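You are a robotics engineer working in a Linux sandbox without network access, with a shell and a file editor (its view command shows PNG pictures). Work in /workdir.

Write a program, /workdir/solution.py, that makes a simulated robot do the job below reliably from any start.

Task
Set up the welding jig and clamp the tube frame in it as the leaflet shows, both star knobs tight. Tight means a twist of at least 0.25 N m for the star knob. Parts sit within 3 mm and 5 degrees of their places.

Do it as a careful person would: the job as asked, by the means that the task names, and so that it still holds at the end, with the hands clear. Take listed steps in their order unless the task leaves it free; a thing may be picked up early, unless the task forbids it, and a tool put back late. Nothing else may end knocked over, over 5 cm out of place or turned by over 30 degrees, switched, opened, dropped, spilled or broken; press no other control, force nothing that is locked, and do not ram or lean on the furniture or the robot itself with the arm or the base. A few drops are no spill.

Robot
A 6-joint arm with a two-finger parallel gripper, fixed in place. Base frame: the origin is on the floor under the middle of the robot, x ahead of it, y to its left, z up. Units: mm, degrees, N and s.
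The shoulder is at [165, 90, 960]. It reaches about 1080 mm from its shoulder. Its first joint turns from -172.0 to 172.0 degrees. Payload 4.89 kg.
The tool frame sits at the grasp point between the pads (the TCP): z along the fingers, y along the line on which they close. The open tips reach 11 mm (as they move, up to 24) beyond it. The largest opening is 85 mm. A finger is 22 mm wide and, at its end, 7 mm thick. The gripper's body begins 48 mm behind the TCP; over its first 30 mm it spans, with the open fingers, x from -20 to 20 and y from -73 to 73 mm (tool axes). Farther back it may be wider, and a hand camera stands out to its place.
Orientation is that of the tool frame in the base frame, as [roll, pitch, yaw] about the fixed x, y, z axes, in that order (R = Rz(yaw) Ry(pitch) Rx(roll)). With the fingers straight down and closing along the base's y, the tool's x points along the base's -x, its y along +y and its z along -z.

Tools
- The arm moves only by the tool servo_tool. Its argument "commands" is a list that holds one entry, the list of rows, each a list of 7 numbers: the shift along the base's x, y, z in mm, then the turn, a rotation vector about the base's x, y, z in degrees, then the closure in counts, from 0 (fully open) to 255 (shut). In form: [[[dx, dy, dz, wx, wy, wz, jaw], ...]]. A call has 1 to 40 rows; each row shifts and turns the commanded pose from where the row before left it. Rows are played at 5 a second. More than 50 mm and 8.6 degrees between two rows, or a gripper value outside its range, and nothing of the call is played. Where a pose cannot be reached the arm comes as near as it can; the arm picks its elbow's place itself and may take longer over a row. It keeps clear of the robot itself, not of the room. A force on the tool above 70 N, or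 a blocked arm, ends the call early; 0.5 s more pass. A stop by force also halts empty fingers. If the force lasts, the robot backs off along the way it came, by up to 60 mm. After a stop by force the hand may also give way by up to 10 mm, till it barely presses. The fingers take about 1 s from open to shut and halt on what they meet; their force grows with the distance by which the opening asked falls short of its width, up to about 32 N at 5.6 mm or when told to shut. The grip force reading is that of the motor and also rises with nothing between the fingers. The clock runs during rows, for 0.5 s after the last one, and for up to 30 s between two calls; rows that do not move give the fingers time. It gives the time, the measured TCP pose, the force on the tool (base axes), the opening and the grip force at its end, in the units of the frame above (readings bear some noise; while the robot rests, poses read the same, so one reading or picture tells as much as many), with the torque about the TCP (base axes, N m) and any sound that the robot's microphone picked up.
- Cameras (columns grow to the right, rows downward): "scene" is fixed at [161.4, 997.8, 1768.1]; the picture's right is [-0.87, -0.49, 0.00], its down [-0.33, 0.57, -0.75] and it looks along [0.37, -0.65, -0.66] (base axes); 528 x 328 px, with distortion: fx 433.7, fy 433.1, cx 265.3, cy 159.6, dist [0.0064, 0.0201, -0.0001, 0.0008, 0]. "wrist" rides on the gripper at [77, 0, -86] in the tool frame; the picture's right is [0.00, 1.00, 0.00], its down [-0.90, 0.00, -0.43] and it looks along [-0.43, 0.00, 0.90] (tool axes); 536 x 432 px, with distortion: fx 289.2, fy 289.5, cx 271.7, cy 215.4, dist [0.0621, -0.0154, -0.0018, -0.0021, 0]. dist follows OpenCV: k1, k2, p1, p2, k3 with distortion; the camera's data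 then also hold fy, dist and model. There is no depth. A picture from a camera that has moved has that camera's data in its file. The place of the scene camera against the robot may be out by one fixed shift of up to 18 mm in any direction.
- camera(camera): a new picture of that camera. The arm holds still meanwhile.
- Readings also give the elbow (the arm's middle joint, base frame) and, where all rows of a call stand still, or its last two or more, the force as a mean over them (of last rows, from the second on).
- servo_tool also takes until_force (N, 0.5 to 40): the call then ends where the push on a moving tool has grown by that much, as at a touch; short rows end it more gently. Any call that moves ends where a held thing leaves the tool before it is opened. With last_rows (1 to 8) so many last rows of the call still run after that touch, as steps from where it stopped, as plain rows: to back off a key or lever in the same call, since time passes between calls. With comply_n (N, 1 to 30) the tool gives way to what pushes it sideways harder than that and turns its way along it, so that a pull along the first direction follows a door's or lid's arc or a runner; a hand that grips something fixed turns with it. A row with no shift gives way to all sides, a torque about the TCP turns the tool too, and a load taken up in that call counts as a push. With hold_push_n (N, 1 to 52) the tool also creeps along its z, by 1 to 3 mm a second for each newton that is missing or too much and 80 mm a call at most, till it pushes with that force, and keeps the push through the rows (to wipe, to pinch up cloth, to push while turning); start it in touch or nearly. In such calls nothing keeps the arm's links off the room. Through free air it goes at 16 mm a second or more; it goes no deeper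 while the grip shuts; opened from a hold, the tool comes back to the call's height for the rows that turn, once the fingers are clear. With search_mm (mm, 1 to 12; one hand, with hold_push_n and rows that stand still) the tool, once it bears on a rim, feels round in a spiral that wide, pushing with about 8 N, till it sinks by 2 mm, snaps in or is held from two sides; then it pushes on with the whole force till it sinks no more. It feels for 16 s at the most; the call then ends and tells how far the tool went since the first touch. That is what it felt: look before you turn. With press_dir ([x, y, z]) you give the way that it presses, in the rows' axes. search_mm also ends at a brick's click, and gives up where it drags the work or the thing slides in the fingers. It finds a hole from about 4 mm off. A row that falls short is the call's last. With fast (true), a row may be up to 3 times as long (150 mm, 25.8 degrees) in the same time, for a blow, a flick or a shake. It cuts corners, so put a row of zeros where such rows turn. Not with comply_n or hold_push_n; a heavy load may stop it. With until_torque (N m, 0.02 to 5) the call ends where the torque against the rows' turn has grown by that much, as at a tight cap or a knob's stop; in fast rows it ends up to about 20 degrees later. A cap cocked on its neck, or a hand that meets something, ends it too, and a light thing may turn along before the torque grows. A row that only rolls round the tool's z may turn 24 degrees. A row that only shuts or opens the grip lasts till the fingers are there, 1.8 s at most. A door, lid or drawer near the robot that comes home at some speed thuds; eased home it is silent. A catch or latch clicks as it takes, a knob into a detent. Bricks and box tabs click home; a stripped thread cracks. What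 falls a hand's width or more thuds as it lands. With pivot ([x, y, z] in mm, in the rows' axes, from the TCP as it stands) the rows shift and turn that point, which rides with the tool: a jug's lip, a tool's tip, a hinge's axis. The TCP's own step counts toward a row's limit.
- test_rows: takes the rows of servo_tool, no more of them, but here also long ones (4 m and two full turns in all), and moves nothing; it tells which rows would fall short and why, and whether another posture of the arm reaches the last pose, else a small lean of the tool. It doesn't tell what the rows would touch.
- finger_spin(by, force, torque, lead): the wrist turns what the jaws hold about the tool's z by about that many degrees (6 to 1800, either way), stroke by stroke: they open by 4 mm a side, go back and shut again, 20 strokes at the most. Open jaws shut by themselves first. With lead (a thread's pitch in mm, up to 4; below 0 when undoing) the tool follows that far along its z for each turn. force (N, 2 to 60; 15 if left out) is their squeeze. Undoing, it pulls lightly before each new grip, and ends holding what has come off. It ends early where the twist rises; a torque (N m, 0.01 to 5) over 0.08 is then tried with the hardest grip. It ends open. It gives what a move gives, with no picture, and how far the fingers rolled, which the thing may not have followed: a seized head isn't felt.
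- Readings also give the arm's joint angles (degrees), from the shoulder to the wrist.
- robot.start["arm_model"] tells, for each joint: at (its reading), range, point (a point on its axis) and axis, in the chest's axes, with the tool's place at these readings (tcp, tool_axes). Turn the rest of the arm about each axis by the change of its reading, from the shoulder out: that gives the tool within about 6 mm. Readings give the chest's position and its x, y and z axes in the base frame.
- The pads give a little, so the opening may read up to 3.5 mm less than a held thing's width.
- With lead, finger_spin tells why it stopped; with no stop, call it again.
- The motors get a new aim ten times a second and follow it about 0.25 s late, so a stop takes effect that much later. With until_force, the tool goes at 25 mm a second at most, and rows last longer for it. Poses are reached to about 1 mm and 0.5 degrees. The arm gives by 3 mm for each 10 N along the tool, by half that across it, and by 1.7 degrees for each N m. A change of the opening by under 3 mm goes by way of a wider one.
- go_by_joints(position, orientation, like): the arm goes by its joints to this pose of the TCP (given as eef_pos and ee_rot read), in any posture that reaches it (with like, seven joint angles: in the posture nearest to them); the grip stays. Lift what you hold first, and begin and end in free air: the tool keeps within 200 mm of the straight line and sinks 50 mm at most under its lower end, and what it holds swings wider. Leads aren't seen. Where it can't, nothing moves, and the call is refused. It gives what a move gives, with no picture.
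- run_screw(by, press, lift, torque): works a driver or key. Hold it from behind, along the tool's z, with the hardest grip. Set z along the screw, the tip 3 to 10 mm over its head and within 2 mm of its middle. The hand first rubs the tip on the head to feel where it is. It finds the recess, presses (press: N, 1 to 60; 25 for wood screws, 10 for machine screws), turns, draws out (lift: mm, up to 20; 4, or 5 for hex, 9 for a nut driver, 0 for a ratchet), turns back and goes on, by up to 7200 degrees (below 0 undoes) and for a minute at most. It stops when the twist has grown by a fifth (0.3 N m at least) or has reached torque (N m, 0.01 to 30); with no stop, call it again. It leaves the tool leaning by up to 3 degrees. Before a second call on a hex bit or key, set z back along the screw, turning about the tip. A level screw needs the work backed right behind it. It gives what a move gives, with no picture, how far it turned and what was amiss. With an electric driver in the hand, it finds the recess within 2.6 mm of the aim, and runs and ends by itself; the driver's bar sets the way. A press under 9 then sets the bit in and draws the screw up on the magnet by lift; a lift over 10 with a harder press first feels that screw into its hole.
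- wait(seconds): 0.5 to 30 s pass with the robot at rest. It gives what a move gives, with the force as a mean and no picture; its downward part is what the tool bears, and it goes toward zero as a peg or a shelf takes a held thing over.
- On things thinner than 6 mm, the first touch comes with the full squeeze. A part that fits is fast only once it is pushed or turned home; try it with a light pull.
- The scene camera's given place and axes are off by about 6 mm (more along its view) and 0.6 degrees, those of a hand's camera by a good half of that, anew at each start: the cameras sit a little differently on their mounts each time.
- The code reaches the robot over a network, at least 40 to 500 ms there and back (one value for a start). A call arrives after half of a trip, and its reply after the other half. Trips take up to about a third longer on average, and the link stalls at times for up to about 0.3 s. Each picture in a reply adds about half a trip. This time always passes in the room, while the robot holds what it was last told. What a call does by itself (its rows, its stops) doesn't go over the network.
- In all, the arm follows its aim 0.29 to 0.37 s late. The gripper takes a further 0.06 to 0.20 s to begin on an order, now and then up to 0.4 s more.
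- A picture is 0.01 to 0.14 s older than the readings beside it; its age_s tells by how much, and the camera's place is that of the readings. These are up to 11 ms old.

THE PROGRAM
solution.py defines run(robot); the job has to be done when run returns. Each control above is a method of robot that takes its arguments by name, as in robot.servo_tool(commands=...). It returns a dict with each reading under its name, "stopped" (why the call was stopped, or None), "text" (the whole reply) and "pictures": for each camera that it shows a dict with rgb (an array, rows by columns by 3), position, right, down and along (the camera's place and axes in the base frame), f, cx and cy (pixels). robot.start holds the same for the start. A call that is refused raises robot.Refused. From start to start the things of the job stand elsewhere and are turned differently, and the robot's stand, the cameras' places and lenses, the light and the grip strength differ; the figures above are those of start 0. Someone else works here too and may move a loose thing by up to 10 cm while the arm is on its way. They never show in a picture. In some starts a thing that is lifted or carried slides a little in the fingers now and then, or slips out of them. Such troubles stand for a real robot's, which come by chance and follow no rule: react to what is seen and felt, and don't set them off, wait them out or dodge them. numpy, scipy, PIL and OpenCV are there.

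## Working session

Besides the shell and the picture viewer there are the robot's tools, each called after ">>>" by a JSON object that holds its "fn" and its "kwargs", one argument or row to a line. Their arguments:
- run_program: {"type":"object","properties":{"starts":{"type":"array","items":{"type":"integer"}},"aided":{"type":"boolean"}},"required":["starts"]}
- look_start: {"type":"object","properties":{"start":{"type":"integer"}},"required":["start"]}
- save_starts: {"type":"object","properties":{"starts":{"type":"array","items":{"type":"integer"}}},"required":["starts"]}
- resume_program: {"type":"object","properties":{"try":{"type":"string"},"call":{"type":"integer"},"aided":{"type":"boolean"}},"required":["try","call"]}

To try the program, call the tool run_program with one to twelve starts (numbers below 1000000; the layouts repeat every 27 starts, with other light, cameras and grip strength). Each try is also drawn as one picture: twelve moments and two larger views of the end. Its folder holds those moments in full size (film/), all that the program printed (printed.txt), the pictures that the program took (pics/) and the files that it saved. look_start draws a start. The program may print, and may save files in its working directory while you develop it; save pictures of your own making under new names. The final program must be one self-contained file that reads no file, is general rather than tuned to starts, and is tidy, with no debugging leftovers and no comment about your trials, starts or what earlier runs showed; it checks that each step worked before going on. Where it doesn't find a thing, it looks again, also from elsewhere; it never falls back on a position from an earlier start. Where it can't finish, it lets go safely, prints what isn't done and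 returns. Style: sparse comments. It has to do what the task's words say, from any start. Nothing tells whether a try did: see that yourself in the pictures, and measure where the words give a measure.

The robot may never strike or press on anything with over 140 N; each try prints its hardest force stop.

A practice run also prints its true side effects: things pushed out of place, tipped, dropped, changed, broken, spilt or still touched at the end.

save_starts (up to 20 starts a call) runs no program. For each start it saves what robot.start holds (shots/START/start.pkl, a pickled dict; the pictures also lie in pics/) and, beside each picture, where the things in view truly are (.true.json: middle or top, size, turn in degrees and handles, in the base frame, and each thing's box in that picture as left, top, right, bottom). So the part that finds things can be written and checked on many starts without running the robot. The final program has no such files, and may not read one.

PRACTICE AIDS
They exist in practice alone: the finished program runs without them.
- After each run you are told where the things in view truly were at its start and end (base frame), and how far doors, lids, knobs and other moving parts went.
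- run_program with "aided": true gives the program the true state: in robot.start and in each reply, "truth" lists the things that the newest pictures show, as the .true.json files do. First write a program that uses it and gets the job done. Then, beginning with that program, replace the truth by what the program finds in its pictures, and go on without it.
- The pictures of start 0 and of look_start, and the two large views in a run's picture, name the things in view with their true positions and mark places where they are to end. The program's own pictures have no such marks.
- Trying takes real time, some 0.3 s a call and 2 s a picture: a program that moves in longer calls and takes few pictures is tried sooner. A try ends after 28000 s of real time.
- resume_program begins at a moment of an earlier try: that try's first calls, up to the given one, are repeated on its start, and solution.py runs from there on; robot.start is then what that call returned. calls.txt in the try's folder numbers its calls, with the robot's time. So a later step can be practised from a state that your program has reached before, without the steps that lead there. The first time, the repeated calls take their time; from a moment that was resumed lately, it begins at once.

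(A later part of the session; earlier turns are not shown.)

```bash
cd /workdir && cat src/a_base.py src/b_plate.py src/c_kinds.py
```

```text
"""Sets up the welding jig as its leaflet shows and clamps the tube frame in it."""
import functools
import itertools
from dataclasses import dataclass, field

import cv2
import numpy as np
from scipy import ndimage
from scipy.optimize import least_squares
from scipy.spatial import ConvexHull, cKDTree
from scipy.spatial.transform import Rotation

UP = np.array([0.0, 0.0, 1.0])
TOOL_DOWN = np.diag([-1.0, 1.0, -1.0])
CAMERA_AT = np.array([76.8, 0.0, -86.3])
CAMERA_LEAN = 25.5

# The jig's frame: origin in the middle of the plate's top, x from row A to row E, y from column 7 to column 1.
PITCH = 50.0
HOLE_RADIUS = 8.0
PLATE_HALF = np.array([125.0, 175.0])
PLATE_HEIGHT = 32.0
ROWS = "ABCDE"
STUDS = ("C3", "C5")
THREAD_PITCH = 1.5
WORK_AREA = ((-196.0, 400.0), (-680.0, 680.0))
HOLES = [r + str(c) for r in ROWS for c in range(1, 8) if r + str(c) not in STUDS]


class Trouble(Exception):
    """A step could not be done."""


class Missing(Trouble):
    """A part is nowhere on the bench."""


def unit(v):
    v = np.asarray(v, float)
    return v / np.maximum(np.linalg.norm(v, axis=-1, keepdims=True), 1e-9)


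def cross(a, b):
    return np.array([a[1] * b[2] - a[2] * b[1], a[2] * b[0] - a[0] * b[2], a[0] * b[1] - a[1] * b[0]])


def turn(axis, degrees):
    return Rotation.from_rotvec(unit(axis) * np.radians(degrees)).as_matrix()


def turn_between(a, b):
    """Rotation vector in degrees that takes orientation a to b."""
    return Rotation.from_matrix(b @ a.T).as_rotvec(degrees=True)


def heading(v):
    return np.degrees(np.arctan2(v[1], v[0]))


def wrap(degrees, period=360.0):
    return (degrees + period / 2) % period - period / 2


def level(degrees):
    return np.array([np.cos(np.radians(degrees)), np.sin(np.radians(degrees)), 0.0])


def tool_axes(yaw, lean=0.0):
    """Fingers down, camera facing along yaw; a positive lean swings the fingers that way."""
    return turn(UP, yaw) @ turn([0, 1, 0], -lean) @ TOOL_DOWN


def ring(radius, z=0.0, n=24):
    a = np.arange(n) * 2 * np.pi / n
    return np.c_[radius * np.cos(a), radius * np.sin(a), np.full(n, float(z))]


def box(xs, ys, zs):
    return np.array(list(itertools.product(xs, ys, zs)), float)


def hole_at(name):
    return np.array([(ROWS.index(name[0]) - 2) * PITCH, (4 - int(name[1])) * PITCH, 0.0])


@dataclass
class Pose:
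    p: np.ndarray
    R: np.ndarray = field(default_factory=lambda: np.eye(3))

    def __call__(self, points):
        return np.asarray(points, float) @ self.R.T + self.p

    def __matmul__(self, other):
        return Pose(self(other.p), self.R @ other.R)

    def inverse(self):
        return Pose(-self.R.T @ self.p, self.R.T)

    def moved(self, shift):
        return Pose(self.p + shift, self.R)


CAMERA = Pose(CAMERA_AT, turn([0, 1, 0], -CAMERA_LEAN) @ turn(UP, 90))


def tip_reach(opening):
    """How far the finger tips reach beyond the TCP at this opening."""
    return min(np.sqrt(57.0 ** 2 - (opening / 2 - 5.0) ** 2) - 32.0, 24.0)


def hand_blocks(opening):
    """Convex blocks, in the tool frame, that together cover the fingers and the gripper's body."""
    w, tip = opening / 2, tip_reach(opening)
    blocks = []
    for s in (-1, 1):
        pad = box((-11, 11), (s * w, s * (w + 7)), (tip,))
        root = box((-11, 11), (s * w, s * (w + 14)), (tip - 38,))
        joint = box((-14, 14), (s * (w - 1), s * (w + 31)), (tip - 44, tip - 56))
        knuckle = box((-20, 20), (s * 6, s * 73), (-70, -85))
        blocks += [np.vstack([pad, root]), np.vstack([root, joint]), np.vstack([joint, knuckle])]
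    return blocks + [box((-20, 20), (-32, 32), (-48, -85))]


class View:
    """One picture of the wrist camera, with its pose corrected by the calibrated mount error."""

    def __init__(self, picture, mount, opening):
        self.rgb = np.asarray(picture["rgb"], np.float32)
        self.size = np.array(self.rgb.shape[1::-1])
        self.focal = np.array([picture["f"], picture.get("fy", picture["f"])], float)
        self.centre = np.array([picture["cx"], picture["cy"]], float)
        self.dist = np.array(picture.get("dist", np.zeros(5)), float)
        axes = np.array([picture["right"], picture["down"], picture["along"]], float).T
        self.given = Pose(np.array(picture["position"], float), Rotation.from_matrix(axes).as_matrix())
        self.remount(mount)
        self.tool = self.given @ CAMERA.inverse()
        self.clear = 1 - cv2.dilate(self.draw([self.tool(b) for b in hand_blocks(opening)]), np.ones((7, 7)))

    def remount(self, mount):
        self.pose = self.given @ Pose(mount[:3], Rotation.from_rotvec(mount[3:], degrees=True).as_matrix())

    def project(self, points):
        q = (np.asarray(points, float) - self.pose.p) @ self.pose.R
        xy = q[..., :2] / np.maximum(q[..., 2:], 1.0)
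        x, y = xy[..., 0], xy[..., 1]
        r2 = np.minimum(x * x + y * y, 2.0)
        k1, k2, p1, p2, k3 = self.dist
        gain = 1 + r2 * (k1 + r2 * (k2 + r2 * k3))
        xc, yc = np.clip(x, -1.5, 1.5), np.clip(y, -1.5, 1.5)
        u = x * gain + 2 * p1 * xc * yc + p2 * (r2 + 2 * xc * xc)
        v = y * gain + p1 * (r2 + 2 * yc * yc) + 2 * p2 * xc * yc
        return np.clip(np.stack([u, v], -1) * self.focal + self.centre, -4000, 4000)

    def rays(self, pixels):
        matrix = np.array([[self.focal[0], 0, self.centre[0]], [0, self.focal[1], self.centre[1]], [0, 0, 1]])
        xy = cv2.undistortPoints(np.array(pixels, float).reshape(-1, 1, 2), matrix, self.dist)[:, 0]
        return unit(np.c_[xy, np.ones(len(xy))] @ self.pose.R.T)

    def on_level(self, pixels, z):
        d = self.rays(pixels)
        return self.pose.p + d * ((z - self.pose.p[2]) / np.minimum(d[:, 2], -1e-3))[:, None]

    def sample(self, image, pixels):
        uv = np.asarray(pixels, np.float32)
        grid = uv if uv.ndim == 3 else uv.reshape(-1, 1, 2)
        out = cv2.remap(image, grid[..., 0], grid[..., 1], cv2.INTER_LINEAR, borderMode=cv2.BORDER_CONSTANT)
        return out.reshape(uv.shape[:-1] + image.shape[2:])

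    def sees(self, pixels):
        return self.sample(self.clear.astype(np.float32), pixels) > 0.99

    def frames(self, points):
        """Which of the points fall within the picture."""
        pixels = self.project(points)
        ahead = (points - self.pose.p) @ self.pose.R[:, 2] > 20
        return ahead & np.all((pixels > 0) & (pixels < self.size), -1)

    def sight(self):
        """The direction of each pixel's ray."""
        coarse = np.mgrid[0:self.size[1] + 8:8, 0:self.size[0] + 8:8][::-1].transpose(1, 2, 0)
        rays = self.rays(coarse).reshape(coarse.shape[:2] + (3,)).astype(np.float32)
        return self.sample(rays, np.mgrid[0:self.size[1], 0:self.size[0]][::-1].transpose(1, 2, 0) / 8)

    def cover(self, things):
        """Mask of the pixels whose rays meet one of these large things."""
        rays = self.sight()[::2, ::2]
        ends = self.pose.p + 3000 * rays.reshape(-1, 3)
        hit = np.any([thing.hides(self.pose.p, ends) for thing in things], 0).reshape(rays.shape[:2])
        return cv2.resize(hit.astype(np.uint8), tuple(map(int, self.size)), interpolation=cv2.INTER_NEAREST)

    def draw(self, blocks):
        """Mask of the pixels that these convex blocks cover."""
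        mask = np.zeros(self.rgb.shape[:2], np.uint8)
        for block in blocks:
            hull = cv2.convexHull(np.round(self.project(block) * 16).astype(np.int32))
            cv2.fillConvexPoly(mask, hull, 1, shift=4)
        return mask

    def edges(self, pixels, normals, reach, image=None):
        """Offset along each normal to the strongest colour step within reach, and that step's strength."""
        steps = np.arange(-reach - 1.0, reach + 1.01, 0.25)
        lines = pixels[:, None] + normals[:, None] * steps[None, :, None]
        values = self.sample(self.rgb if image is None else image, lines)
        slope = ndimage.gaussian_filter1d(values.reshape(len(pixels), len(steps), -1), 2.5, axis=1, order=1)
        strength = 4 * np.linalg.norm(slope, axis=2)
        best = 4 + np.argmax((strength * np.exp(-0.25 * (steps / reach) ** 2))[:, 4:-4], axis=1)
        i = np.arange(len(pixels))
        before, at, after = strength[i, best - 1], strength[i, best], strength[i, best + 1]
        bend = before - 2 * at + after
        offset = steps[best] + 0.25 * np.clip(0.5 * (before - after) / np.minimum(bend, -1e-6), -1, 1)
        good = (best > 4) & (best < len(steps) - 5) & self.sees(lines[:, 0]) & self.sees(lines[:, -1])
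        return offset, np.where(good, at, 0.0)


def outward_normals(outline):
    """Unit normals of a closed pixel outline that runs round a convex or star-shaped figure."""
    tangent = np.roll(outline, -1, -2) - np.roll(outline, 1, -2)
    normals = unit(np.stack([tangent[..., 1], -tangent[..., 0]], -1))
    outward = np.sum(normals * (outline - outline.mean(-2, keepdims=True)), (-1, -2), keepdims=True)
    return normals * np.sign(outward)


def dark_spots(view, z):
    """Places on the level z that look like holes in a dark grey plate."""
    step = 2.0
    middle = view.on_level([view.centre], z)[0]
    offsets = np.arange(-550, 551, step)
    grid = np.dstack(np.meshgrid(middle[0] + offsets, middle[1] + offsets, indexing="ij") + (np.full((len(offsets),) * 2, z),))
    pixels = view.project(grid)
    colour = view.sample(view.rgb, pixels) + 6.0
    shade = np.log(colour.mean(2))
    around = cv2.medianBlur(np.clip(shade * 45, 0, 255).astype(np.uint8), 17) / 45.0
    depth = around - cv2.GaussianBlur(shade, (0, 0), 1.6)
    wide = cv2.GaussianBlur(colour, (0, 0), 7.0)
    grey = np.log(wide.max(2) / wide.min(2)) < 0.55
    seen = cv2.erode(view.sees(pixels).astype(np.uint8), np.ones((11, 11))) > 0
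    peaks = (depth == ndimage.maximum_filter(depth, 13)) & (depth > 0.25) & grey & seen
    return grid[peaks][:, :2]


def find_plate(view, z):
    """The hole lattice in a picture: (pose, holes matched, whether all rows and columns show), or None."""
    spots = dark_spots(view, z)
    best = None
    for a, b in itertools.combinations(range(len(spots)), 2):
        if abs(np.linalg.norm(spots[b] - spots[a]) - PITCH) > 5:
            continue
        origin, along = complex(*spots[a]), complex(*(spots[b] - spots[a]))
        places = spots[:, 0] + 1j * spots[:, 1]
        for span in (1.6, 3.2, 7.5):
            cells = (places - origin) / along
            whole = np.round(cells)
            near = (np.abs(cells - whole) < 0.12) & (np.abs(cells) < span)
            if near.sum() < 4:
                break
            along, origin = np.linalg.lstsq(np.c_[whole[near], np.ones(near.sum())], places[near], rcond=None)[0]
        else:
            if best is None or near.sum() > len(best[0]):
                best = whole[near], origin, along
    if best is None or len(best[0]) < 12:
        return None
    cells, origin, along = best
    windows = []
    for quarter, i, j in itertools.product((1, 1j), range(-7, 8), range(-7, 8)):
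        local = (cells - complex(i, j)) / quarter
        inside = local[(np.abs(local.real) < 2.5) & (np.abs(local.imag) < 3.5)]
        if len(inside):
            windows.append((len(inside), -abs(inside.mean()), complex(i, j), quarter, inside))
    count, _, middle, quarter, inside = max(windows, key=lambda w: w[:2])
    centre, across = origin + along * middle, along * quarter
    complete = count >= 25 and np.ptp(inside.real) > 3.5 and np.ptp(inside.imag) > 5.5
    z = view.pose.p[2] - (view.pose.p[2] - z) * PITCH / abs(along)
    centre = view.pose.p[:2] + (np.array([centre.real, centre.imag]) - view.pose.p[:2]) * PITCH / abs(along)
    yaw = np.degrees(np.angle(across))
    if level(yaw)[:2] @ centre < 0:
        yaw += 180
    return Pose(np.r_[centre, z], turn(UP, yaw)), count, complete


def hole_rims(view, jig, names, reach):
    """Measured middles of these holes in the picture, as (points in the jig's frame, pixels)."""
    places, pixels = [], []
    grey = view.rgb.mean(2)
    for name in names:
        outline = view.project(jig(hole_at(name) + ring(HOLE_RADIUS)))
        normals = outward_normals(outline)
        shift = np.zeros(2)
        for search in (reach, 2.0):
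            offset, strength = view.edges(outline + shift, normals, search, grey)
            good = strength > max(0.3 * np.median(strength), 2.0)
            if good.sum() < 21:
                break
            design = np.c_[normals, np.ones(len(normals))][good]
            answer = np.linalg.lstsq(design, offset[good], rcond=None)[0]
            shift = shift + answer[:2]
        else:
            if np.std(design @ answer - offset[good]) < 0.25 and abs(answer[2]) < 0.8:
                places.append(hole_at(name))
                pixels.append(view.project(jig(hole_at(name))) + shift)
    return np.reshape(places, (-1, 3)), np.reshape(pixels, (-1, 2))


def calibrate(views, jig, mount):
    """Fits the jig's pose and the camera's mount error to the holes in these pictures."""
    def unpack(x):
        for view in views:
            view.remount(x[4:])
        return Pose(x[:3], turn(UP, x[3]))

    def misfit(x):
        pose = unpack(x)
        errors = [(v.project(pose(places)) - pixels).ravel() for v, (places, pixels) in zip(views, found)]
        return np.concatenate(errors + [x[4:7] * 0.1, x[7:] * 1.0])

    x = np.r_[jig.p, heading(jig.R[:, 0]), mount]
    for reach in (6.0, 4.0, 2.5):
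        found = [hole_rims(view, unpack(x), HOLES, reach) for view in views]
        fit = least_squares(misfit, x, loss="soft_l1", f_scale=0.3)
        x = fit.x
    return unpack(x), x[4:], [len(places) for places, _ in found], np.sqrt(np.mean(fit.fun ** 2))


def jig_offset(view, jig):
    """The small level shift by which the holes in this picture differ from where they are expected."""
    offset = np.zeros(3)
    for reach in (4.0, 2.5):
        places, pixels = hole_rims(view, jig.moved(offset), HOLES, reach)
        if len(places) < 3:
            return np.zeros(3)
        offset = np.median(view.on_level(pixels, jig.p[2]) - jig(places), 0)
    return offset

def lathe(*profile):
    """Convex block turned from (radius, height) pairs."""
    return np.vstack([ring(radius, z) for radius, z in profile])


def border(corners, z, spacing=3.0):
    """Points along the closed polygon with these corners."""
    corners = np.c_[corners, np.full(len(corners), z)]
    return np.vstack([np.linspace(a, b, int(np.linalg.norm(b - a) / spacing) + 2)[1:-1]
                      for a, b in zip(corners, np.roll(corners, -1, 0))])


def skin(blocks, spacing):
    """Points spread over the surface of these convex blocks."""
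    points = []
    for block in blocks:
        for a, b, c in block[ConvexHull(block).simplices]:
            n = int(max(np.linalg.norm(b - a), np.linalg.norm(c - a), np.linalg.norm(c - b)) / spacing * 1.5) + 1
            i, j = np.nonzero(np.add.outer(np.arange(n + 1), np.arange(n + 1)) <= n)
            points.append(a + np.outer(i / n, b - a) + np.outer(j / n, c - a))
    points = np.vstack(points)
    return points[np.unique(np.round(points / spacing), axis=0, return_index=True)[1]]


class Kind:
    """A rigid shape made of convex blocks. Its origin is in the middle of its underside, as it is mounted."""

    def __init__(self, name, colour, blocks, period=0.0, tips=(), rims=(), spacing=3.0):
        self.name, self.colour, self.blocks = name, colour, blocks
        self.period, self.rims = period, rims
        self.cloud = skin(blocks, spacing)
        self.corners = np.vstack(blocks)
        self.low, self.high = self.corners.min(0), self.corners.max(0)
        self.height, self.long = self.high[2], self.high[0] > 50
        self.middle = (self.low + self.high) / 2
        shrink = np.maximum(1 - 9 / (self.high - self.low), 0.5)
        self.core = self.middle + (np.random.default_rng(0).permutation(self.cloud)[:80] - self.middle) * shrink
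        self.bounds = [block.min(0) for block in blocks], [block.max(0) for block in blocks]
        self.planes = [np.unique(ConvexHull(block).equations.round(6), axis=0) for block in blocks]
        self.rests = [np.eye(3)] + [turn(axis, degrees) for axis, degrees in tips]


def tube(name, length):
    """A mitred square tube along x, with its long face toward +y."""
    ends = [box((-half, half), (y,), (0, 25)) for half, y in ((length / 2, 12.5), (length / 2 - 25, -12.5))]
    top = border([(length / 2, 12.5), (-length / 2, 12.5), (25 - length / 2, -12.5), (length / 2 - 25, -12.5)], 25)
    return Kind(name, "steel", [np.vstack(ends)], 360.0, [(X, 90), (X, -90)], [top])


def star_blocks():
    lobe = np.vstack([lathe((5.0, 13), (5.0, 26)) + [15, 0, 0], box((6,), (-10, 10), (13, 26))])
    return [lathe((11, 0), (11, 13)), lathe((16, 13), (16, 26))] + [lobe @ turn(UP, 60 * i).T for i in range(6)]


X, Y = np.eye(3)[:2]
SHANK = 20.0
STOP = Kind("stop pin", "brass", [lathe((6.5, 0), (7.75, 2), (7.75, 20)), lathe((12.4, 20), (12.4, 49.5), (10.2, 52))],
            tips=[(Y, 90), (Y, 180)], rims=[ring(10.2, 52, 36)])
LOCATOR = Kind("locating pin", "steel", [lathe((6.5, 0), (7.8, 2), (7.8, 20)), lathe((11, 20), (11, 24)),
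                                         lathe((5.7, 24), (5.7, 64), (4.2, 66))],
               tips=[(Y, 97)], rims=[ring(4.2, 66), ring(11, 24, 36)])
BARREL = Kind("hinge barrel", "rust", [lathe((11.5, 0), (11.5, 22))], tips=[(Y, 90)],
              rims=[ring(6.25, 22, 36), ring(11.5, 22, 36)])
WASHER = Kind("washer", "steel", [lathe((12, 0), (12, 10))], tips=[(Y, 90)], rims=[ring(5.6, 10, 36), ring(12, 10, 36)])
KNOB = Kind("star knob", "knob", star_blocks(), 60.0, [(X, 90), (X, 62), (X, 180)], rims=[ring(9, 26.5, 48)])
CLAMP = Kind("bridge clamp", "red", [box((-85, 85), (-12.5, 12.5), (0, 12))], 180.0, [(X, 90)],
             [ring(5.6, 12, 48), border([(85, 12.5), (-85, 12.5), (-85, -12.5), (85, -12.5)], 12)])
LONG_TUBE, SHORT_TUBE = tube("long tube", 274.0), tube("short tube", 174.0)
TUBES = (LONG_TUBE, SHORT_TUBE)


def places(names, z):
    return [Pose(hole_at(name) + z * UP) for name in names]


# The leaflet's steps in their order, with each part's place in the jig's frame.
PLACES = {
    STOP: places(("E2", "E6", "D1", "B7", "A2", "A6"), -SHANK),
    LONG_TUBE: [Pose(75 * level(yaw), turn(UP, yaw - 90)) for yaw in (0, 180)],
    SHORT_TUBE: [Pose(125 * level(yaw), turn(UP, yaw - 90)) for yaw in (90, 270)],
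    LOCATOR: places(("C2", "C6"), -SHANK),
    BARREL: places(("C2", "C6"), 4),
    CLAMP: places(STUDS, 25),
    WASHER: places(STUDS, 37),
    KNOB: places(STUDS, 47),
}
KINDS = tuple(PLACES)
# How far above its place each kind first meets what takes it.
ENTRY = {STOP: 20, LOCATOR: 22, BARREL: 42, CLAMP: 30, WASHER: 18, KNOB: 8, LONG_TUBE: 32, SHORT_TUBE: 32}

PLATE = Kind("plate", None, [box((-125, 125), (-175, 175), (-PLATE_HEIGHT, 0)),
                             box((-20, 20), (-200, 200), (-PLATE_HEIGHT, -PLATE_HEIGHT + 10))], spacing=5.0)
BENCH_TOP = Kind("bench top", None, [box(*WORK_AREA, (-PLATE_HEIGHT - 1, -PLATE_HEIGHT))], spacing=100.0)
STUD = Kind("stud", None, [lathe((5, 0), (5, 55))])
RACK = Kind("rack", "blue", [box((-47, 47), (-98, 98), (0, 22))], 180.0, spacing=4.0)
SHEET = box((-3, 3), (-215, 215), (0, 305)) @ turn(Y, 31).T
LEAFLET = Kind("leaflet", None, [SHEET, box((0, 200), (-215, 215), (0, 4))], spacing=10.0)


@dataclass(eq=False)
class Thing:
    kind: Kind
    pose: Pose
    quality: float = 0.0
    askew: bool = False

    @property
    def centre(self):
        return self.pose(self.kind.middle)

    @property
    def top(self):
        return self.pose(self.kind.corners)[:, 2].max()

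    @property
    def bottom(self):
        return self.pose(self.kind.corners)[:, 2].min()

    @property
    def upright(self):
        return self.pose.R[2, 2] > 0.98

    def blocks(self):
        return [self.pose(block) for block in self.kind.blocks]

    def cloud(self):
        return self.pose(self.kind.cloud)

    def covers(self, point, margin=0.0):
        """Whether the point lies over this thing's footprint."""
        local = self.pose.inverse()(point)
        return np.all((local > self.kind.low - margin)[:2] & (local < self.kind.high + margin)[:2])

    def gap(self, points, most=10.0):
        """About the least distance from these points to the thing, counted up to most."""
        x, y, z = self.pose.R.T @ (points - self.pose.p).T
        for planes, low, high in zip(self.kind.planes, *self.kind.bounds):
            near = np.flatnonzero((z > low[2] - most) & (z < high[2] + most) & (y > low[1] - most) & (y < high[1] + most)
                                  & (x > low[0] - most) & (x < high[0] + most))
            if len(near):
                most = min(most, (planes[:, :3] @ [x[near], y[near], z[near]] + planes[:, 3:]).max(0).min())
        return most

    def hides(self, eye, points):
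        """Which of the points lie behind this thing, seen from eye."""
        back = self.pose.inverse()
        eye, points = back(eye), back(points)
        hidden = np.zeros(len(points), bool)
        for planes in self.kind.planes:
            gap = planes[:, :3] @ eye + planes[:, 3] + 0.3
            rate = (points - eye) @ planes[:, :3].T
            meet = -gap / np.where(np.abs(rate) < 1e-9, 1e-9, rate)
            hidden |= np.where(rate < 0, meet, 0).max(1) < np.minimum(np.where(rate >= 0, meet, 1).min(1), 1)
        return hidden

    def rims(self, view):
        """Points on the edges of the top face, their pixels and the outward normals there."""
        points = [self.pose(rim) for rim in self.kind.rims]
        pixels = [view.project(rim) for rim in points]
        return np.vstack(points), np.vstack(pixels), np.vstack([outward_normals(rim) for rim in pixels])

    def contours(self, view):
        """The silhouette, and the top face's edges if that faces the camera."""
        if (view.pose.p - self.centre) @ self.pose.R[:, 2] < 25:
            return self.outline(view)
        return tuple(np.vstack(pair) for pair in zip(self.outline(view), self.rims(view)))

    def outline(self, view, spacing=2.5):
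        """Points on the thing's silhouette in this view, their pixels and the outward normals there."""
        hulls, points, normals, owner = [], [], [], []
        for block in self.blocks():
            pixels = view.project(block)
            order = cv2.convexHull(pixels.astype(np.float32), returnPoints=False)[:, 0]
            corners, flat = block[order], pixels[order]
            sides = np.roll(flat, -1, 0) - flat
            outward = unit(np.c_[sides[:, 1], -sides[:, 0]])
            run = np.r_[0, np.cumsum(np.linalg.norm(sides, axis=1) + 1e-9)]
            at = np.linspace(0, run[-1], int(np.clip(run[-1] / spacing, 12, 160)), endpoint=False)
            side = np.searchsorted(run, at, "right") - 1
            share = (at - run[side]) / (run[side + 1] - run[side])
            points.append(corners[side] + share[:, None] * (np.roll(corners, -1, 0) - corners)[side])
            normals.append(outward[side])
            owner.append(np.full(len(at), len(hulls)))
            hulls.append((outward, np.sum(outward * flat, 1)))
        points, normals, owner = np.vstack(points), np.vstack(normals), np.concatenate(owner)
        pixels = view.project(points)
        keep = np.ones(len(points), bool)
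        for i, (outward, offsets) in enumerate(hulls):
            keep &= (owner == i) | (((pixels + normals) @ outward.T - offsets).max(1) > 0)
        return points[keep], pixels[keep], normals[keep]
```

```bash
cd /workdir && cat src/d_find.py src/e_bench.py src/f_match.py
```

```text
def chroma(rgb):
    smooth = cv2.GaussianBlur(rgb, (0, 0), 0.7) + 4.0
    return np.log(smooth[..., [0, 2]] / smooth[..., 1:2])


def wood_tone(view, guess=(0.24, -0.33), spread=0.2):
    """The bench top's chroma in this picture."""
    tones, tone = chroma(view.rgb)[view.clear > 0][::5], np.array(guess)
    for width in (spread, 0.08):
        near = np.abs(tones - tone).max(1) < width
        if near.sum() > 1500:
            tone = np.median(tones[near], 0)
    return tone


def colour_evidence(view, wood):
    """For each colour, a map that is positive where the picture has that colour."""
    red, blue = np.moveaxis(chroma(view.rgb) - wood_tone(view, wood, 0.08), 2, 0)
    grey = (0.36 * blue - 0.24 * red) / 0.18
    maps = {"brass": np.minimum((-blue - 0.25) / 0.15, (0.5 - red) / 0.15),
            "red": (red - 0.45) / 0.25,
            "steel": np.minimum((grey - 0.3) / 0.2, (1.65 - grey) / 0.2),
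            "blue": (grey - 1.6) / 0.3}
    brown = (grey < 0.45) & (maps["brass"] < 0) & (maps["red"] < 0)
    shade = np.log(cv2.GaussianBlur(view.rgb[..., 1], (0, 0), 0.7) + 4.0)
    rusty = (2.0 * (red + blue) - 0.8 * (shade - np.median(shade[brown] if brown.any() else shade))).astype(np.float32)
    plain = cv2.erode(brown * view.clear, np.ones((5, 5))).astype(np.float32)
    filled = cv2.blur(rusty * plain, (61, 61)) / (cv2.blur(plain, (61, 61)) + 1e-3)
    around = cv2.medianBlur(np.clip(np.where(plain > 0, rusty, filled) * 80 + 100, 0, 255).astype(np.uint8), 81)
    rusty -= (around - 100.0) / 80
    maps["rust"] = np.where(brown | ((rusty > 1.0) & (grey < 0.9) & (red < 0.45)), (rusty - 0.25) / 0.15, -1)
    maps["brown"] = np.minimum(np.where(brown, 1.0, -1.0), (red + 0.06) / 0.04)
    maps["knob"] = np.maximum.reduce([maps["red"], maps["steel"], (rusty - 0.6) / 0.3])
    return {name: values.astype(np.float32) for name, values in maps.items()}


def twisted(pose, about, twist):
    """The pose shifted by twist[:3] and turned about a point by the rotation vector twist[3:] (degrees)."""
    spin = Rotation.from_rotvec(twist[3:], degrees=True).as_matrix()
    return Pose(about + spin @ (pose.p - about) + twist[:3], spin @ pose.R)


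def align(thing, views, freedoms, measure, reaches, stiffness=0.05, contour=Thing.outline, swell=False):
    """Moves the thing along these twists till its outline lies on the edges that measure() finds.

    With swell, the edges may all lie a little outside or inside the outline, as those of colour patches do.
    """
    freedoms, total = np.array(freedoms, float), np.zeros(len(freedoms) + 1)
    springs = np.r_[np.full(len(freedoms), stiffness), 4.0]
    for reach in reaches:
        slopes, offsets, weights = [], [], []
        for view in views:
            points, pixels, normals = contour(thing, view)
            offset, weight = measure(view, points, pixels, normals, reach)
            moves = freedoms[:, None, :3] + np.cross(np.radians(freedoms[:, None, 3:]), points - thing.centre)
            slopes.append(np.sum((view.project(points + 0.1 * moves) - pixels) * normals, 2).T * 10)
            offsets.append(offset)
            weights.append(weight)
        slopes, offsets, weights = np.vstack(slopes), np.concatenate(offsets), np.concatenate(weights)
        slopes, step = np.c_[slopes, np.full(len(slopes), float(swell))], np.zeros(len(total))
        for scale in (reach, reach / 2, reach / 4, reach / 4):
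            trust = weights / (1 + ((offsets - slopes @ step) / scale) ** 2)
            step = np.linalg.solve(slopes.T * trust @ slopes + np.diag(springs), slopes.T * trust @ offsets - springs * total)
        total[:-1] += step[:-1]
        thing.pose = twisted(thing.pose, thing.centre, step[:-1] @ freedoms)


def sharp_edges(view, points, pixels, normals, reach):
    offset, strength = view.edges(pixels, normals, reach)
    return offset, np.clip(strength / (0.1 * view.sample(view.rgb, pixels).mean(1) + 2) - 0.3, 0, 1)


def resting_freedoms(thing):
    """The ways in which a thing that rests on a level surface can move and look different."""
    round_from_above = not thing.kind.period and abs(thing.pose.R[2, 2]) > 0.98
    return np.eye(6)[[0, 1] if round_from_above else [0, 1, 5]]


class Finder:
    """Explains the coloured patches in a set of pictures by known shapes."""

    def __init__(self, bench, views, known=()):
        self.bench, self.views = bench, views
        self.maps = {view: bench.evidence(view) for view in views}
        for thing in known:
            self.explain(thing)

    def explain(self, thing):
        for view in self.showing(thing):
            covered = cv2.dilate(view.draw(thing.blocks()), np.ones((5, 5))) > 0
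            for values in self.maps[view].values():
                values[covered] = 0

    def showing(self, thing):
        return [view for view in self.views if view.frames(thing.pose(thing.kind.cloud[::23])).any()]

    def visible(self, view, points):
        return ~np.any([fixed.hides(view.pose.p, points) for fixed in self.bench.solids], 0)

    def transitions(self, colour):
        def measure(view, points, pixels, normals, reach):
            steps = np.arange(-reach - 2.0, reach + 2.01, 0.5)
            values = view.sample(self.maps[view][colour], pixels[:, None] + normals[:, None] * steps[None, :, None])
            drop = -ndimage.gaussian_filter1d(values, 2.0, axis=1, order=1)
            best = 4 + np.argmax((drop * np.exp(-0.3 * (steps / reach) ** 2))[:, 4:-4], 1)
            rows = np.arange(len(pixels))
            inner, outer = values[rows, best - 4], values[rows, best + 4]
            window = np.maximum(drop[rows[:, None], best[:, None] + np.arange(-3, 4)], 1e-6) ** 2
            offset = steps[best] + 0.5 * (window @ np.arange(-3, 4)) / window.sum(1)
            return offset, np.clip(np.minimum(inner, -outer) * 2, 0, 1) * self.visible(view, points)
        return measure

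    def judge(self, thing):
        """How well the outline fits (0 to 1), how much of it the best view shows, and the area it explains."""
        good = counted = shown = gain = 0.0
        for view in self.showing(thing):
            values = self.maps[view][thing.kind.colour]
            points, pixels, normals = thing.outline(view)
            size = np.sort(thing.kind.high - thing.kind.low)[1] * view.focal[0] / np.linalg.norm(thing.centre - view.pose.p)
            margin = np.clip(size / 9, 2.0, 4.0)
            inner, outer = view.sample(values, pixels - 0.9 * margin * normals), view.sample(values, pixels + 1.2 * margin * normals)
            known = (np.abs(inner) > 0.01) & (np.abs(outer) > 0.01) & self.visible(view, points)
            crisp = sharp_edges(view, points, pixels, normals, 2.0)[1] > 0.2 if thing.kind is BARREL else True
            good += np.sum(known & (inner > 0) & (outer < 0) & crisp)
            counted += known.sum()
            shown = max(shown, known.mean())
            core = thing.pose(thing.kind.core)
            gain += np.mean(view.sample(values, view.project(core)) * self.visible(view, core)) * view.draw(thing.blocks()).sum()
        return good / max(counted, 1) * (0.7 if thing.kind is KNOB and not self.cap_agrees(thing) else 1), shown, gain

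    def cap_agrees(self, knob):
        """Whether the knob's red cap shows just where this pose has it facing a camera."""
        votes = 0.0
        for view in self.showing(knob):
            facing = unit(view.pose.p - knob.centre) @ knob.pose.R[:, 2]
            end = knob.pose([[0, 0, KNOB.height * (facing > 0)]])
            votes += facing * view.sample(self.maps[view]["red"], view.project(end))[0] * (abs(facing) > 0.35)
        return votes >= 0

    def guess(self, view, pixel, kind, rest, floor, sunk):
        """The pose of this kind, in this rest on this level, that best covers the patch round the pixel."""
        points = kind.core @ rest.T
        lift = floor - sunk - (kind.corners @ rest[2]).min()
        span = kind.high - kind.low
        long_side = np.argmax(span) if kind.period else 2
        along = np.linspace(-0.45, 0.45, int(span[long_side] / 7) + 2)
        spine = (kind.middle + np.outer(along, span * np.eye(3)[long_side])) @ rest.T
        period = kind.period if rest[2, 2] > 0.98 else 360.0 if kind.period or rest[2, 2] > -0.98 else 0.0
        yaws = np.arange(0, max(period, 1), 4.0 if span.max() > 100 else 15.0)
        spins = Rotation.from_rotvec(np.outer(yaws, UP), degrees=True).as_matrix()
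        hits = view.on_level(np.tile(pixel, (len(spine), 1)), lift + spine[:, 2])
        origins = hits[None] - np.einsum("yij,sj->ysi", spins, spine)
        above = points[:, 2] + lift >= floor
        clouds = (origins[:, :, None] + np.einsum("yij,pj->ypi", spins, points)[:, None]).reshape(-1, len(points), 3)
        cover = lambda v, which: v.sample(self.maps[v][kind.colour], v.project(clouds[which])) * above
        leaders = np.argsort(-cover(view, slice(None)).sum(1))[:120]
        votes = np.hstack([cover(v, leaders) for v in self.views if v is view or v.frames(clouds[leaders[0]]).any()])
        best = np.argmax(votes.sum(1))
        yaw, place = np.unravel_index(leaders[best], origins.shape[:2])
        return Thing(kind, Pose(origins[yaw, place], spins[yaw] @ rest), votes[best].sum() / (np.abs(votes[best]).sum() + 1))

    def fit(self, thing, reaches=(10, 6, 4, 2.5)):
        """Fits the thing to the pictures; returns how much it is worth as an explanation of them."""
        views = self.showing(thing)
        if views:
            freedoms = np.eye(6) if thing.askew and len(views) > 1 else resting_freedoms(thing)
            align(thing, views, freedoms, self.transitions(thing.kind.colour), reaches, swell=True)
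        thing.quality, shown, gain = self.judge(thing)
        sound = thing.quality > 0.6 and shown > 0.4 and thing.bottom > self.bench.table - 3
        return gain * thing.quality ** 2 if sound else 0.0

    def guesses(self, view, pixel, kind, thorough):
        """Poses in which this kind may be resting at the pixel."""
        floors = self.bench.floors(view, pixel)
        rests = kind.rests[kind is BARREL:] if thorough else kind.rests[:2 if kind in (STOP, LOCATOR) else 1]
        ways = list(itertools.product(rests, floors, [0.0]))
        if kind in (STOP, LOCATOR):
            ways += [(kind.rests[0], floor, SHANK) for floor in floors[1:]]
        for rest, floor, sunk in ways:
            thing = self.guess(view, pixel, kind, rest, floor, sunk)
            if thing.quality > 0.15 and self.bench.bears(thing, floor):
                if kind.period == 360 or abs(rest[2, 2]) < 0.5:
                    yield Thing(kind, twisted(thing.pose, thing.centre, 180.0 * np.eye(6)[5]))
                yield thing

    def identify(self, view, pixel, radius, kinds, lost):
        """The thing that best explains the patch of this radius (mm) round the pixel, or None."""
        fits = []
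        for kind in kinds:
            sides = np.sort(kind.high - kind.low)
            if 0.22 * sides[0] < radius < 1.2 * sides[1] and view.sample(self.maps[view][kind.colour], [pixel])[0] > 0:
                fits += [(self.fit(thing) * (1.0 if thing.upright or kind.long else 0.85), thing)
                         for thing in self.guesses(view, pixel, kind, kind in lost)]
        worth, best = max(fits, key=lambda fit: fit[0], default=(0, None))
        if best and best.quality < 0.9:
            for _, thing in fits:
                if thing.kind in lost and thing.quality > 0.25 and len(self.showing(thing)) > 1:
                    trial = Thing(thing.kind, thing.pose, askew=True)
                    fits = fits + [(0.7 * self.fit(trial, (14, 10, 10, 6, 4, 2.5)) * (trial.quality > 0.8), trial)]
            worth, best = max(fits, key=lambda fit: fit[0])
        return best if worth > 0 else None

    def patches(self, colours):
        """(radius in mm, view, pixel, colour) of the middles of all patches, the well seen ones first."""
        found = []
        for view, colour in itertools.product(self.views, colours):
            mask = cv2.morphologyEx((self.maps[view][colour] > 0).astype(np.uint8), cv2.MORPH_CLOSE, np.ones((3, 3)))
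            depth = cv2.distanceTransform(np.pad(mask, 1), cv2.DIST_L2, 5)[1:-1, 1:-1]
            peaks = np.argwhere((depth == ndimage.maximum_filter(depth, 15)) & (depth > 2.4))
            taken = []
            for row, column in peaks:
                if all(np.hypot(row - r, column - c) > 12 for r, c in taken):
                    taken.append((row, column))
                    pixel = np.array([column, row], float)
                    distance = np.linalg.norm(view.on_level([pixel], self.bench.table + 15)[0] - view.pose.p)
                    found.append((depth[row, column] * distance / view.focal[0], distance, view, pixel, colour))
        return sorted(found, key=lambda patch: -patch[0] / patch[1])

    def ring_score(self, view, centres):
        """How clearly each centre is a dark bore in a lighter brown ring."""
        shade = np.log(view.rgb.mean(2) + 4.0)
        around = view.project(centres[:, None] + ring(9.0, 0, 12))
        inside = view.sample(shade, view.project(centres[:, None] + ring(3.5, 0, 6))).mean(1)
        brown = np.mean(view.sample(self.maps[view]["brown"], around) > 0, 1) > 0.7
        seen = np.all(view.sees(around), 1)
        return np.where(brown & seen, view.sample(shade, around).min(1) - inside, 0)

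    def standing_barrels(self, patches):
        """Barrels on end differ little from the wood, so they are known by their bore."""
        barrels = []
        for _, _, view, pixel, colour in patches:
            for floor in self.bench.floors(view, pixel) if colour == "rust" else ():
                centres = view.on_level([pixel], floor + 22) + box(*[np.arange(-12, 12.1, 1.5)] * 2, (0,))
                score = self.ring_score(view, centres)
                barrel = Thing(BARREL, Pose(centres[np.argmax(score)] - 22 * UP), 1.0)
                if score.max() > 0.3 and self.bench.bears(barrel, floor):
                    top = barrel.pose(22 * UP) + box(*[np.arange(-3, 3.1, 1.5)] * 2, (0,))
                    scores = {v: self.ring_score(v, top).max() for v in self.showing(barrel)}
                    if max(scores.values(), default=0) > 0.6:
                        views = [v for v in scores if scores[v] > 0.3]
                        align(barrel, views, resting_freedoms(barrel), sharp_edges, (3, 2), contour=Thing.rims)
                        barrels.append(barrel)
                        self.explain(barrel)
        return barrels

    def confirm(self, thing, least):
        """Refits a thing that was seen before; False if the pictures show that it is no longer there."""
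        if thing.kind is BARREL and thing.upright:
            top = thing.pose(22 * UP) + box(*[np.arange(-4, 4.1, 1.0)] * 2, (0,))
            views = [v for v in self.views if self.visible(v, thing.pose(ring(14, 22))).all()
                     and np.all(v.sample(self.maps[v]["brown"], v.project(thing.pose(ring(14, 22)))) != 0)]
            good = [v for v in views if self.ring_score(v, top).max() > 0.25]
            if good:
                thing.pose = Pose(top[np.argmax(self.ring_score(good[-1], top))] - 22 * UP)
                align(thing, good, resting_freedoms(thing), sharp_edges, (3, 2), contour=Thing.rims)
            return bool(good) or not views
        trial = Thing(thing.kind, thing.pose, askew=thing.askew)
        if self.judge(trial)[1] < 0.5:
            return True
        if self.fit(trial, (5, 3, 2)) > 0 and self.judge(trial)[1] > 0.8:
            thing.pose = trial.pose
        return trial.quality > least

    def find(self, kinds, lost=()):
        """Things of these kinds that the pictures show. Lost ones may have come to rest in any way."""
        patches = self.patches({kind.colour for kind in kinds} - {"knob"})
        things = self.standing_barrels(patches) if BARREL in kinds else []
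        for radius, _, view, pixel, colour in sorted(patches, key=lambda patch: patch[4] == "rust"):
            if view.sample(self.maps[view][colour], [pixel])[0] > 0 and (BARREL in lost or colour != "rust"):
                thing = self.identify(view, pixel, radius, [k for k in kinds if k.colour == colour or k is KNOB], lost)
                if thing:
                    things.append(thing)
                    self.explain(thing)
        return things

class Bench:
    """What is known of the work place: the fixed things, the loose parts and the parts already mounted."""

    def __init__(self, jig, wood):
        self.jig, self.wood = jig, wood
        self.table = jig.p[2] - PLATE_HEIGHT
        self.plate = Thing(PLATE, jig)
        self.studs = [Thing(STUD, jig @ Pose(hole_at(name))) for name in STUDS]
        self.solids = [self.plate]
        self.rack = self.leaflet = None
        self.loose, self.mounted, self.unknown = [], [], []

    def evidence(self, view):
        """For each colour, a map from -1 (surely not such a part) to 1, with 0 where the picture can't tell."""
        maps = colour_evidence(view, self.wood)
        shade = cv2.GaussianBlur(view.rgb.mean(2), (0, 0), 0.7)
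        brighter = lambda ground: np.clip((shade / np.median(shade[ground]) - 1.4) / 0.2, -0.5, 1)
        plate = view.cover([self.plate])
        on_plate = cv2.dilate(plate, np.ones((3, 3))) > 0
        if on_plate.any():
            maps["rust"][on_plate] = -np.maximum.reduce([maps[name] for name in ("steel", "red", "brass", "blue")])[on_plate]
            maps["steel"][on_plate] = np.minimum(maps["steel"], brighter(on_plate))[on_plate]
            maps["knob"][on_plate] = np.maximum(maps["red"], 0)[on_plate]
            maps["brass"] += cv2.erode(plate, np.ones((5, 5)))
        rack = view.cover([self.rack]) if self.rack else np.zeros(0)
        if rack.any():
            edged = cv2.dilate(rack, np.ones((5, 5))) > 0
            maps["rust"][edged] = -1
            maps["steel"][edged] = np.minimum(maps["steel"], brighter(edged))[edged]
            maps["brass"] += 2 * cv2.erode(rack, np.ones((5, 5)))
        off_bench = view.cover([Thing(BENCH_TOP, self.jig)]) == 0
        for name in ("steel", "knob", "blue", "rust"):
            maps[name][off_bench] = 0
        unknown = view.draw([stud.blocks()[0] for stud in self.studs if view.frames(stud.cloud()).any()])
        unknown = cv2.dilate(unknown | view.cover([self.leaflet]), np.ones((7, 7))) | (1 - view.clear)
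        return {name: np.clip(values, -1, 1) * (1 - unknown) for name, values in maps.items()}

    def floors(self, view, pixel):
        """Heights on which a thing seen at this pixel may rest, the bench top first."""
        return [self.table] + [solid.top for solid in self.solids if solid.covers(view.on_level([pixel], solid.top + 10)[0], 15)]

    def bears(self, thing, floor):
        """Whether something holds this thing up at that level."""
        for solid in self.solids:
            if solid.covers(thing.centre, 0 if floor > self.table else -26):
                return floor == solid.top
        return floor == self.table and Thing(BENCH_TOP, self.jig).covers(thing.centre)

    def observe(self, views, focus=None, thorough=True):
        """Brings the list of loose parts up to date with these pictures; returns the parts that are new."""
        finder = Finder(self, views, self.mounted)
        distance = lambda thing: min(np.linalg.norm(thing.centre - view.pose.p) for view in views)
        for thing in sorted(self.loose, key=distance):
            if distance(thing) > 360 and thing is not focus or finder.confirm(thing, 0.6 if thing is focus else 0.4):
                finder.explain(thing)
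            else:
                self.loose.remove(thing)
        lost = [kind for kind in KINDS if self.lacks(kind)]
        new = [thing for thing in finder.find(KINDS, lost if thorough else ())
               if thing.kind in lost or thing.quality > 0.85 and distance(thing) < 360]
        self.loose += new
        return new

    def lacks(self, kind):
        return sum(thing.kind is kind for thing in self.loose + self.mounted) < len(PLACES[kind])

    def things(self):
        return self.solids + self.studs + [self.leaflet] + self.mounted + self.loose + self.unknown

    def find_leaflet(self, view):
        """Places the leaflet by its lower edge and sides, where bright paper meets the bench top."""
        steel = np.clip(colour_evidence(view, self.wood)["steel"], -1, 1)
        shade = view.rgb.mean(2)
        paper = np.where(shade > 0.9 * np.median(shade[(steel < 0) & (view.clear > 0)]), steel, np.minimum(steel, 0))
        paper = cv2.GaussianBlur(paper * view.clear, (0, 0), 1.0)
        slope = turn(Y, 31) @ UP
        foot = np.outer(np.linspace(-205, 205, 24), Y)
        inner = np.vstack([foot + 6 * slope] + [np.outer(np.linspace(10, 70, 6), slope) + s * 209 * Y for s in (-1, 1)])
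        outer = np.vstack([foot - 6 * X] + [np.outer(np.linspace(10, 70, 6), slope) + s * 223 * Y for s in (-1, 1)])
        best, places = None, box(np.arange(140, 400, 4.0), np.arange(-240, 240, 6.0), (-PLATE_HEIGHT,))
        for yaw in np.arange(-35, 35.1, 1.5):
            score = sum(sign * view.sample(paper, view.project(self.jig(places[:, None] + points @ turn(UP, yaw).T))).mean(1)
                        for sign, points in ((0.5, inner), (-0.5, outer)))
            if best is None or score.max() > best.quality:
                best = Thing(LEAFLET, self.jig @ Pose(places[np.argmax(score)], turn(UP, yaw)), score.max())
        return best


def edge_scores(view, thing, twists, contour):
    """For each twist of the thing, how much of its contour then lies on edges of the picture (0 to 1)."""
    smooth = cv2.GaussianBlur(view.rgb, (0, 0), 1.0)
    scale = 8 * (0.05 * cv2.blur(view.rgb.mean(2), (7, 7))[..., None] + 1.5)
    slopes = [cv2.Sobel(smooth, cv2.CV_32F, *order) / scale for order in ((1, 0), (0, 1))]
    points, _, normals = contour(thing, view)
    spins = Rotation.from_rotvec(twists[:, 3:], degrees=True).as_matrix()
    pixels = view.project((points - thing.centre) @ spins.transpose(0, 2, 1) + (thing.centre + twists[:, None, :3]))
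    across = sum(view.sample(slope, pixels) * normals[:, i, None] for i, slope in enumerate(slopes))
    seen = view.sees(pixels)
    return np.sum(np.tanh(np.linalg.norm(across, axis=2)) * seen, 1) / (seen.sum(1) + 10)


def match(thing, view, freedoms, ranges, contour, bonus=0.0):
    """Moves the thing to the best fit among these amounts of each freedom; returns the score of that fit.

    It stays near where it is unless another pose scores better by the bonus.
    """
    amounts = np.array([np.zeros(len(ranges))] + list(itertools.product(*ranges)))
    scores = edge_scores(view, thing, amounts @ freedoms, contour)
    fits = []
    for i in np.r_[0, np.argsort(-scores)[:5]]:
        trial = Thing(thing.kind, twisted(thing.pose, thing.centre, amounts[i] @ freedoms))
        align(trial, [view], freedoms, sharp_edges, (2.5, 2.0), 0.5, contour)
        trial.quality = edge_scores(view, trial, np.zeros((1, 6)), contour)[0]
        fits.append((trial.quality + bonus * (i == 0), trial))
    best = max(fits, key=lambda fit: fit[0])[1]
    thing.pose, thing.quality = best.pose, best.quality
    return best.quality


def seat_in_fingers(held, view):
    """The load's pose in the tool's frame, as this picture shows it. It can slide and swing between the pads."""
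    x, y, z = view.tool.R.T
    freedoms = np.array([np.r_[x, 0, 0, 0], np.r_[z, 0, 0, 0], np.r_[0, 0, 0, y]])
    ranges = np.arange(-10, 10.1, 1.0), np.arange(-3, 20, 1.5), np.arange(-24, 25, 4.0)
    unmoved, moved = (Thing(held.kind, view.tool @ held.pose) for _ in range(2))
    contour = Thing.rims if held.kind is KNOB else Thing.contours
    score = match(unmoved, view, freedoms[:1], [np.arange(-1.5, 1.6, 0.5)], contour)
    slid = match(moved, view, freedoms, ranges, contour) > max(score + 0.07, 0.7)
    return view.tool.inverse() @ (moved if slid else unmoved).pose


def seat_on_jig(thing, view):
    """Fits a mounted part in the ways in which it can be off its place; returns the score of that fit."""
    along, across, rise, swing = np.r_[thing.pose.R[:, 0], 0, 0, 0], np.r_[thing.pose.R[:, 1], 0, 0, 0], *np.eye(6)[[2, 5]]
    if thing.kind in TUBES:
        freedoms, ranges = [along, across, swing], [np.arange(-20, 21, 2.0), np.arange(-5, 5.1, 1.0), np.arange(-4, 4.1, 1.0)]
    elif thing.kind is CLAMP:
        freedoms, ranges = [rise, swing], [np.arange(-2, 20, 1.0), np.arange(-30, 30.1, 1.0)]
    else:
        freedoms, ranges = [rise], [np.arange(-2, ENTRY[thing.kind], 0.7)]
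    return match(thing, view, np.array(freedoms), ranges, Thing.rims, 0.03)
```

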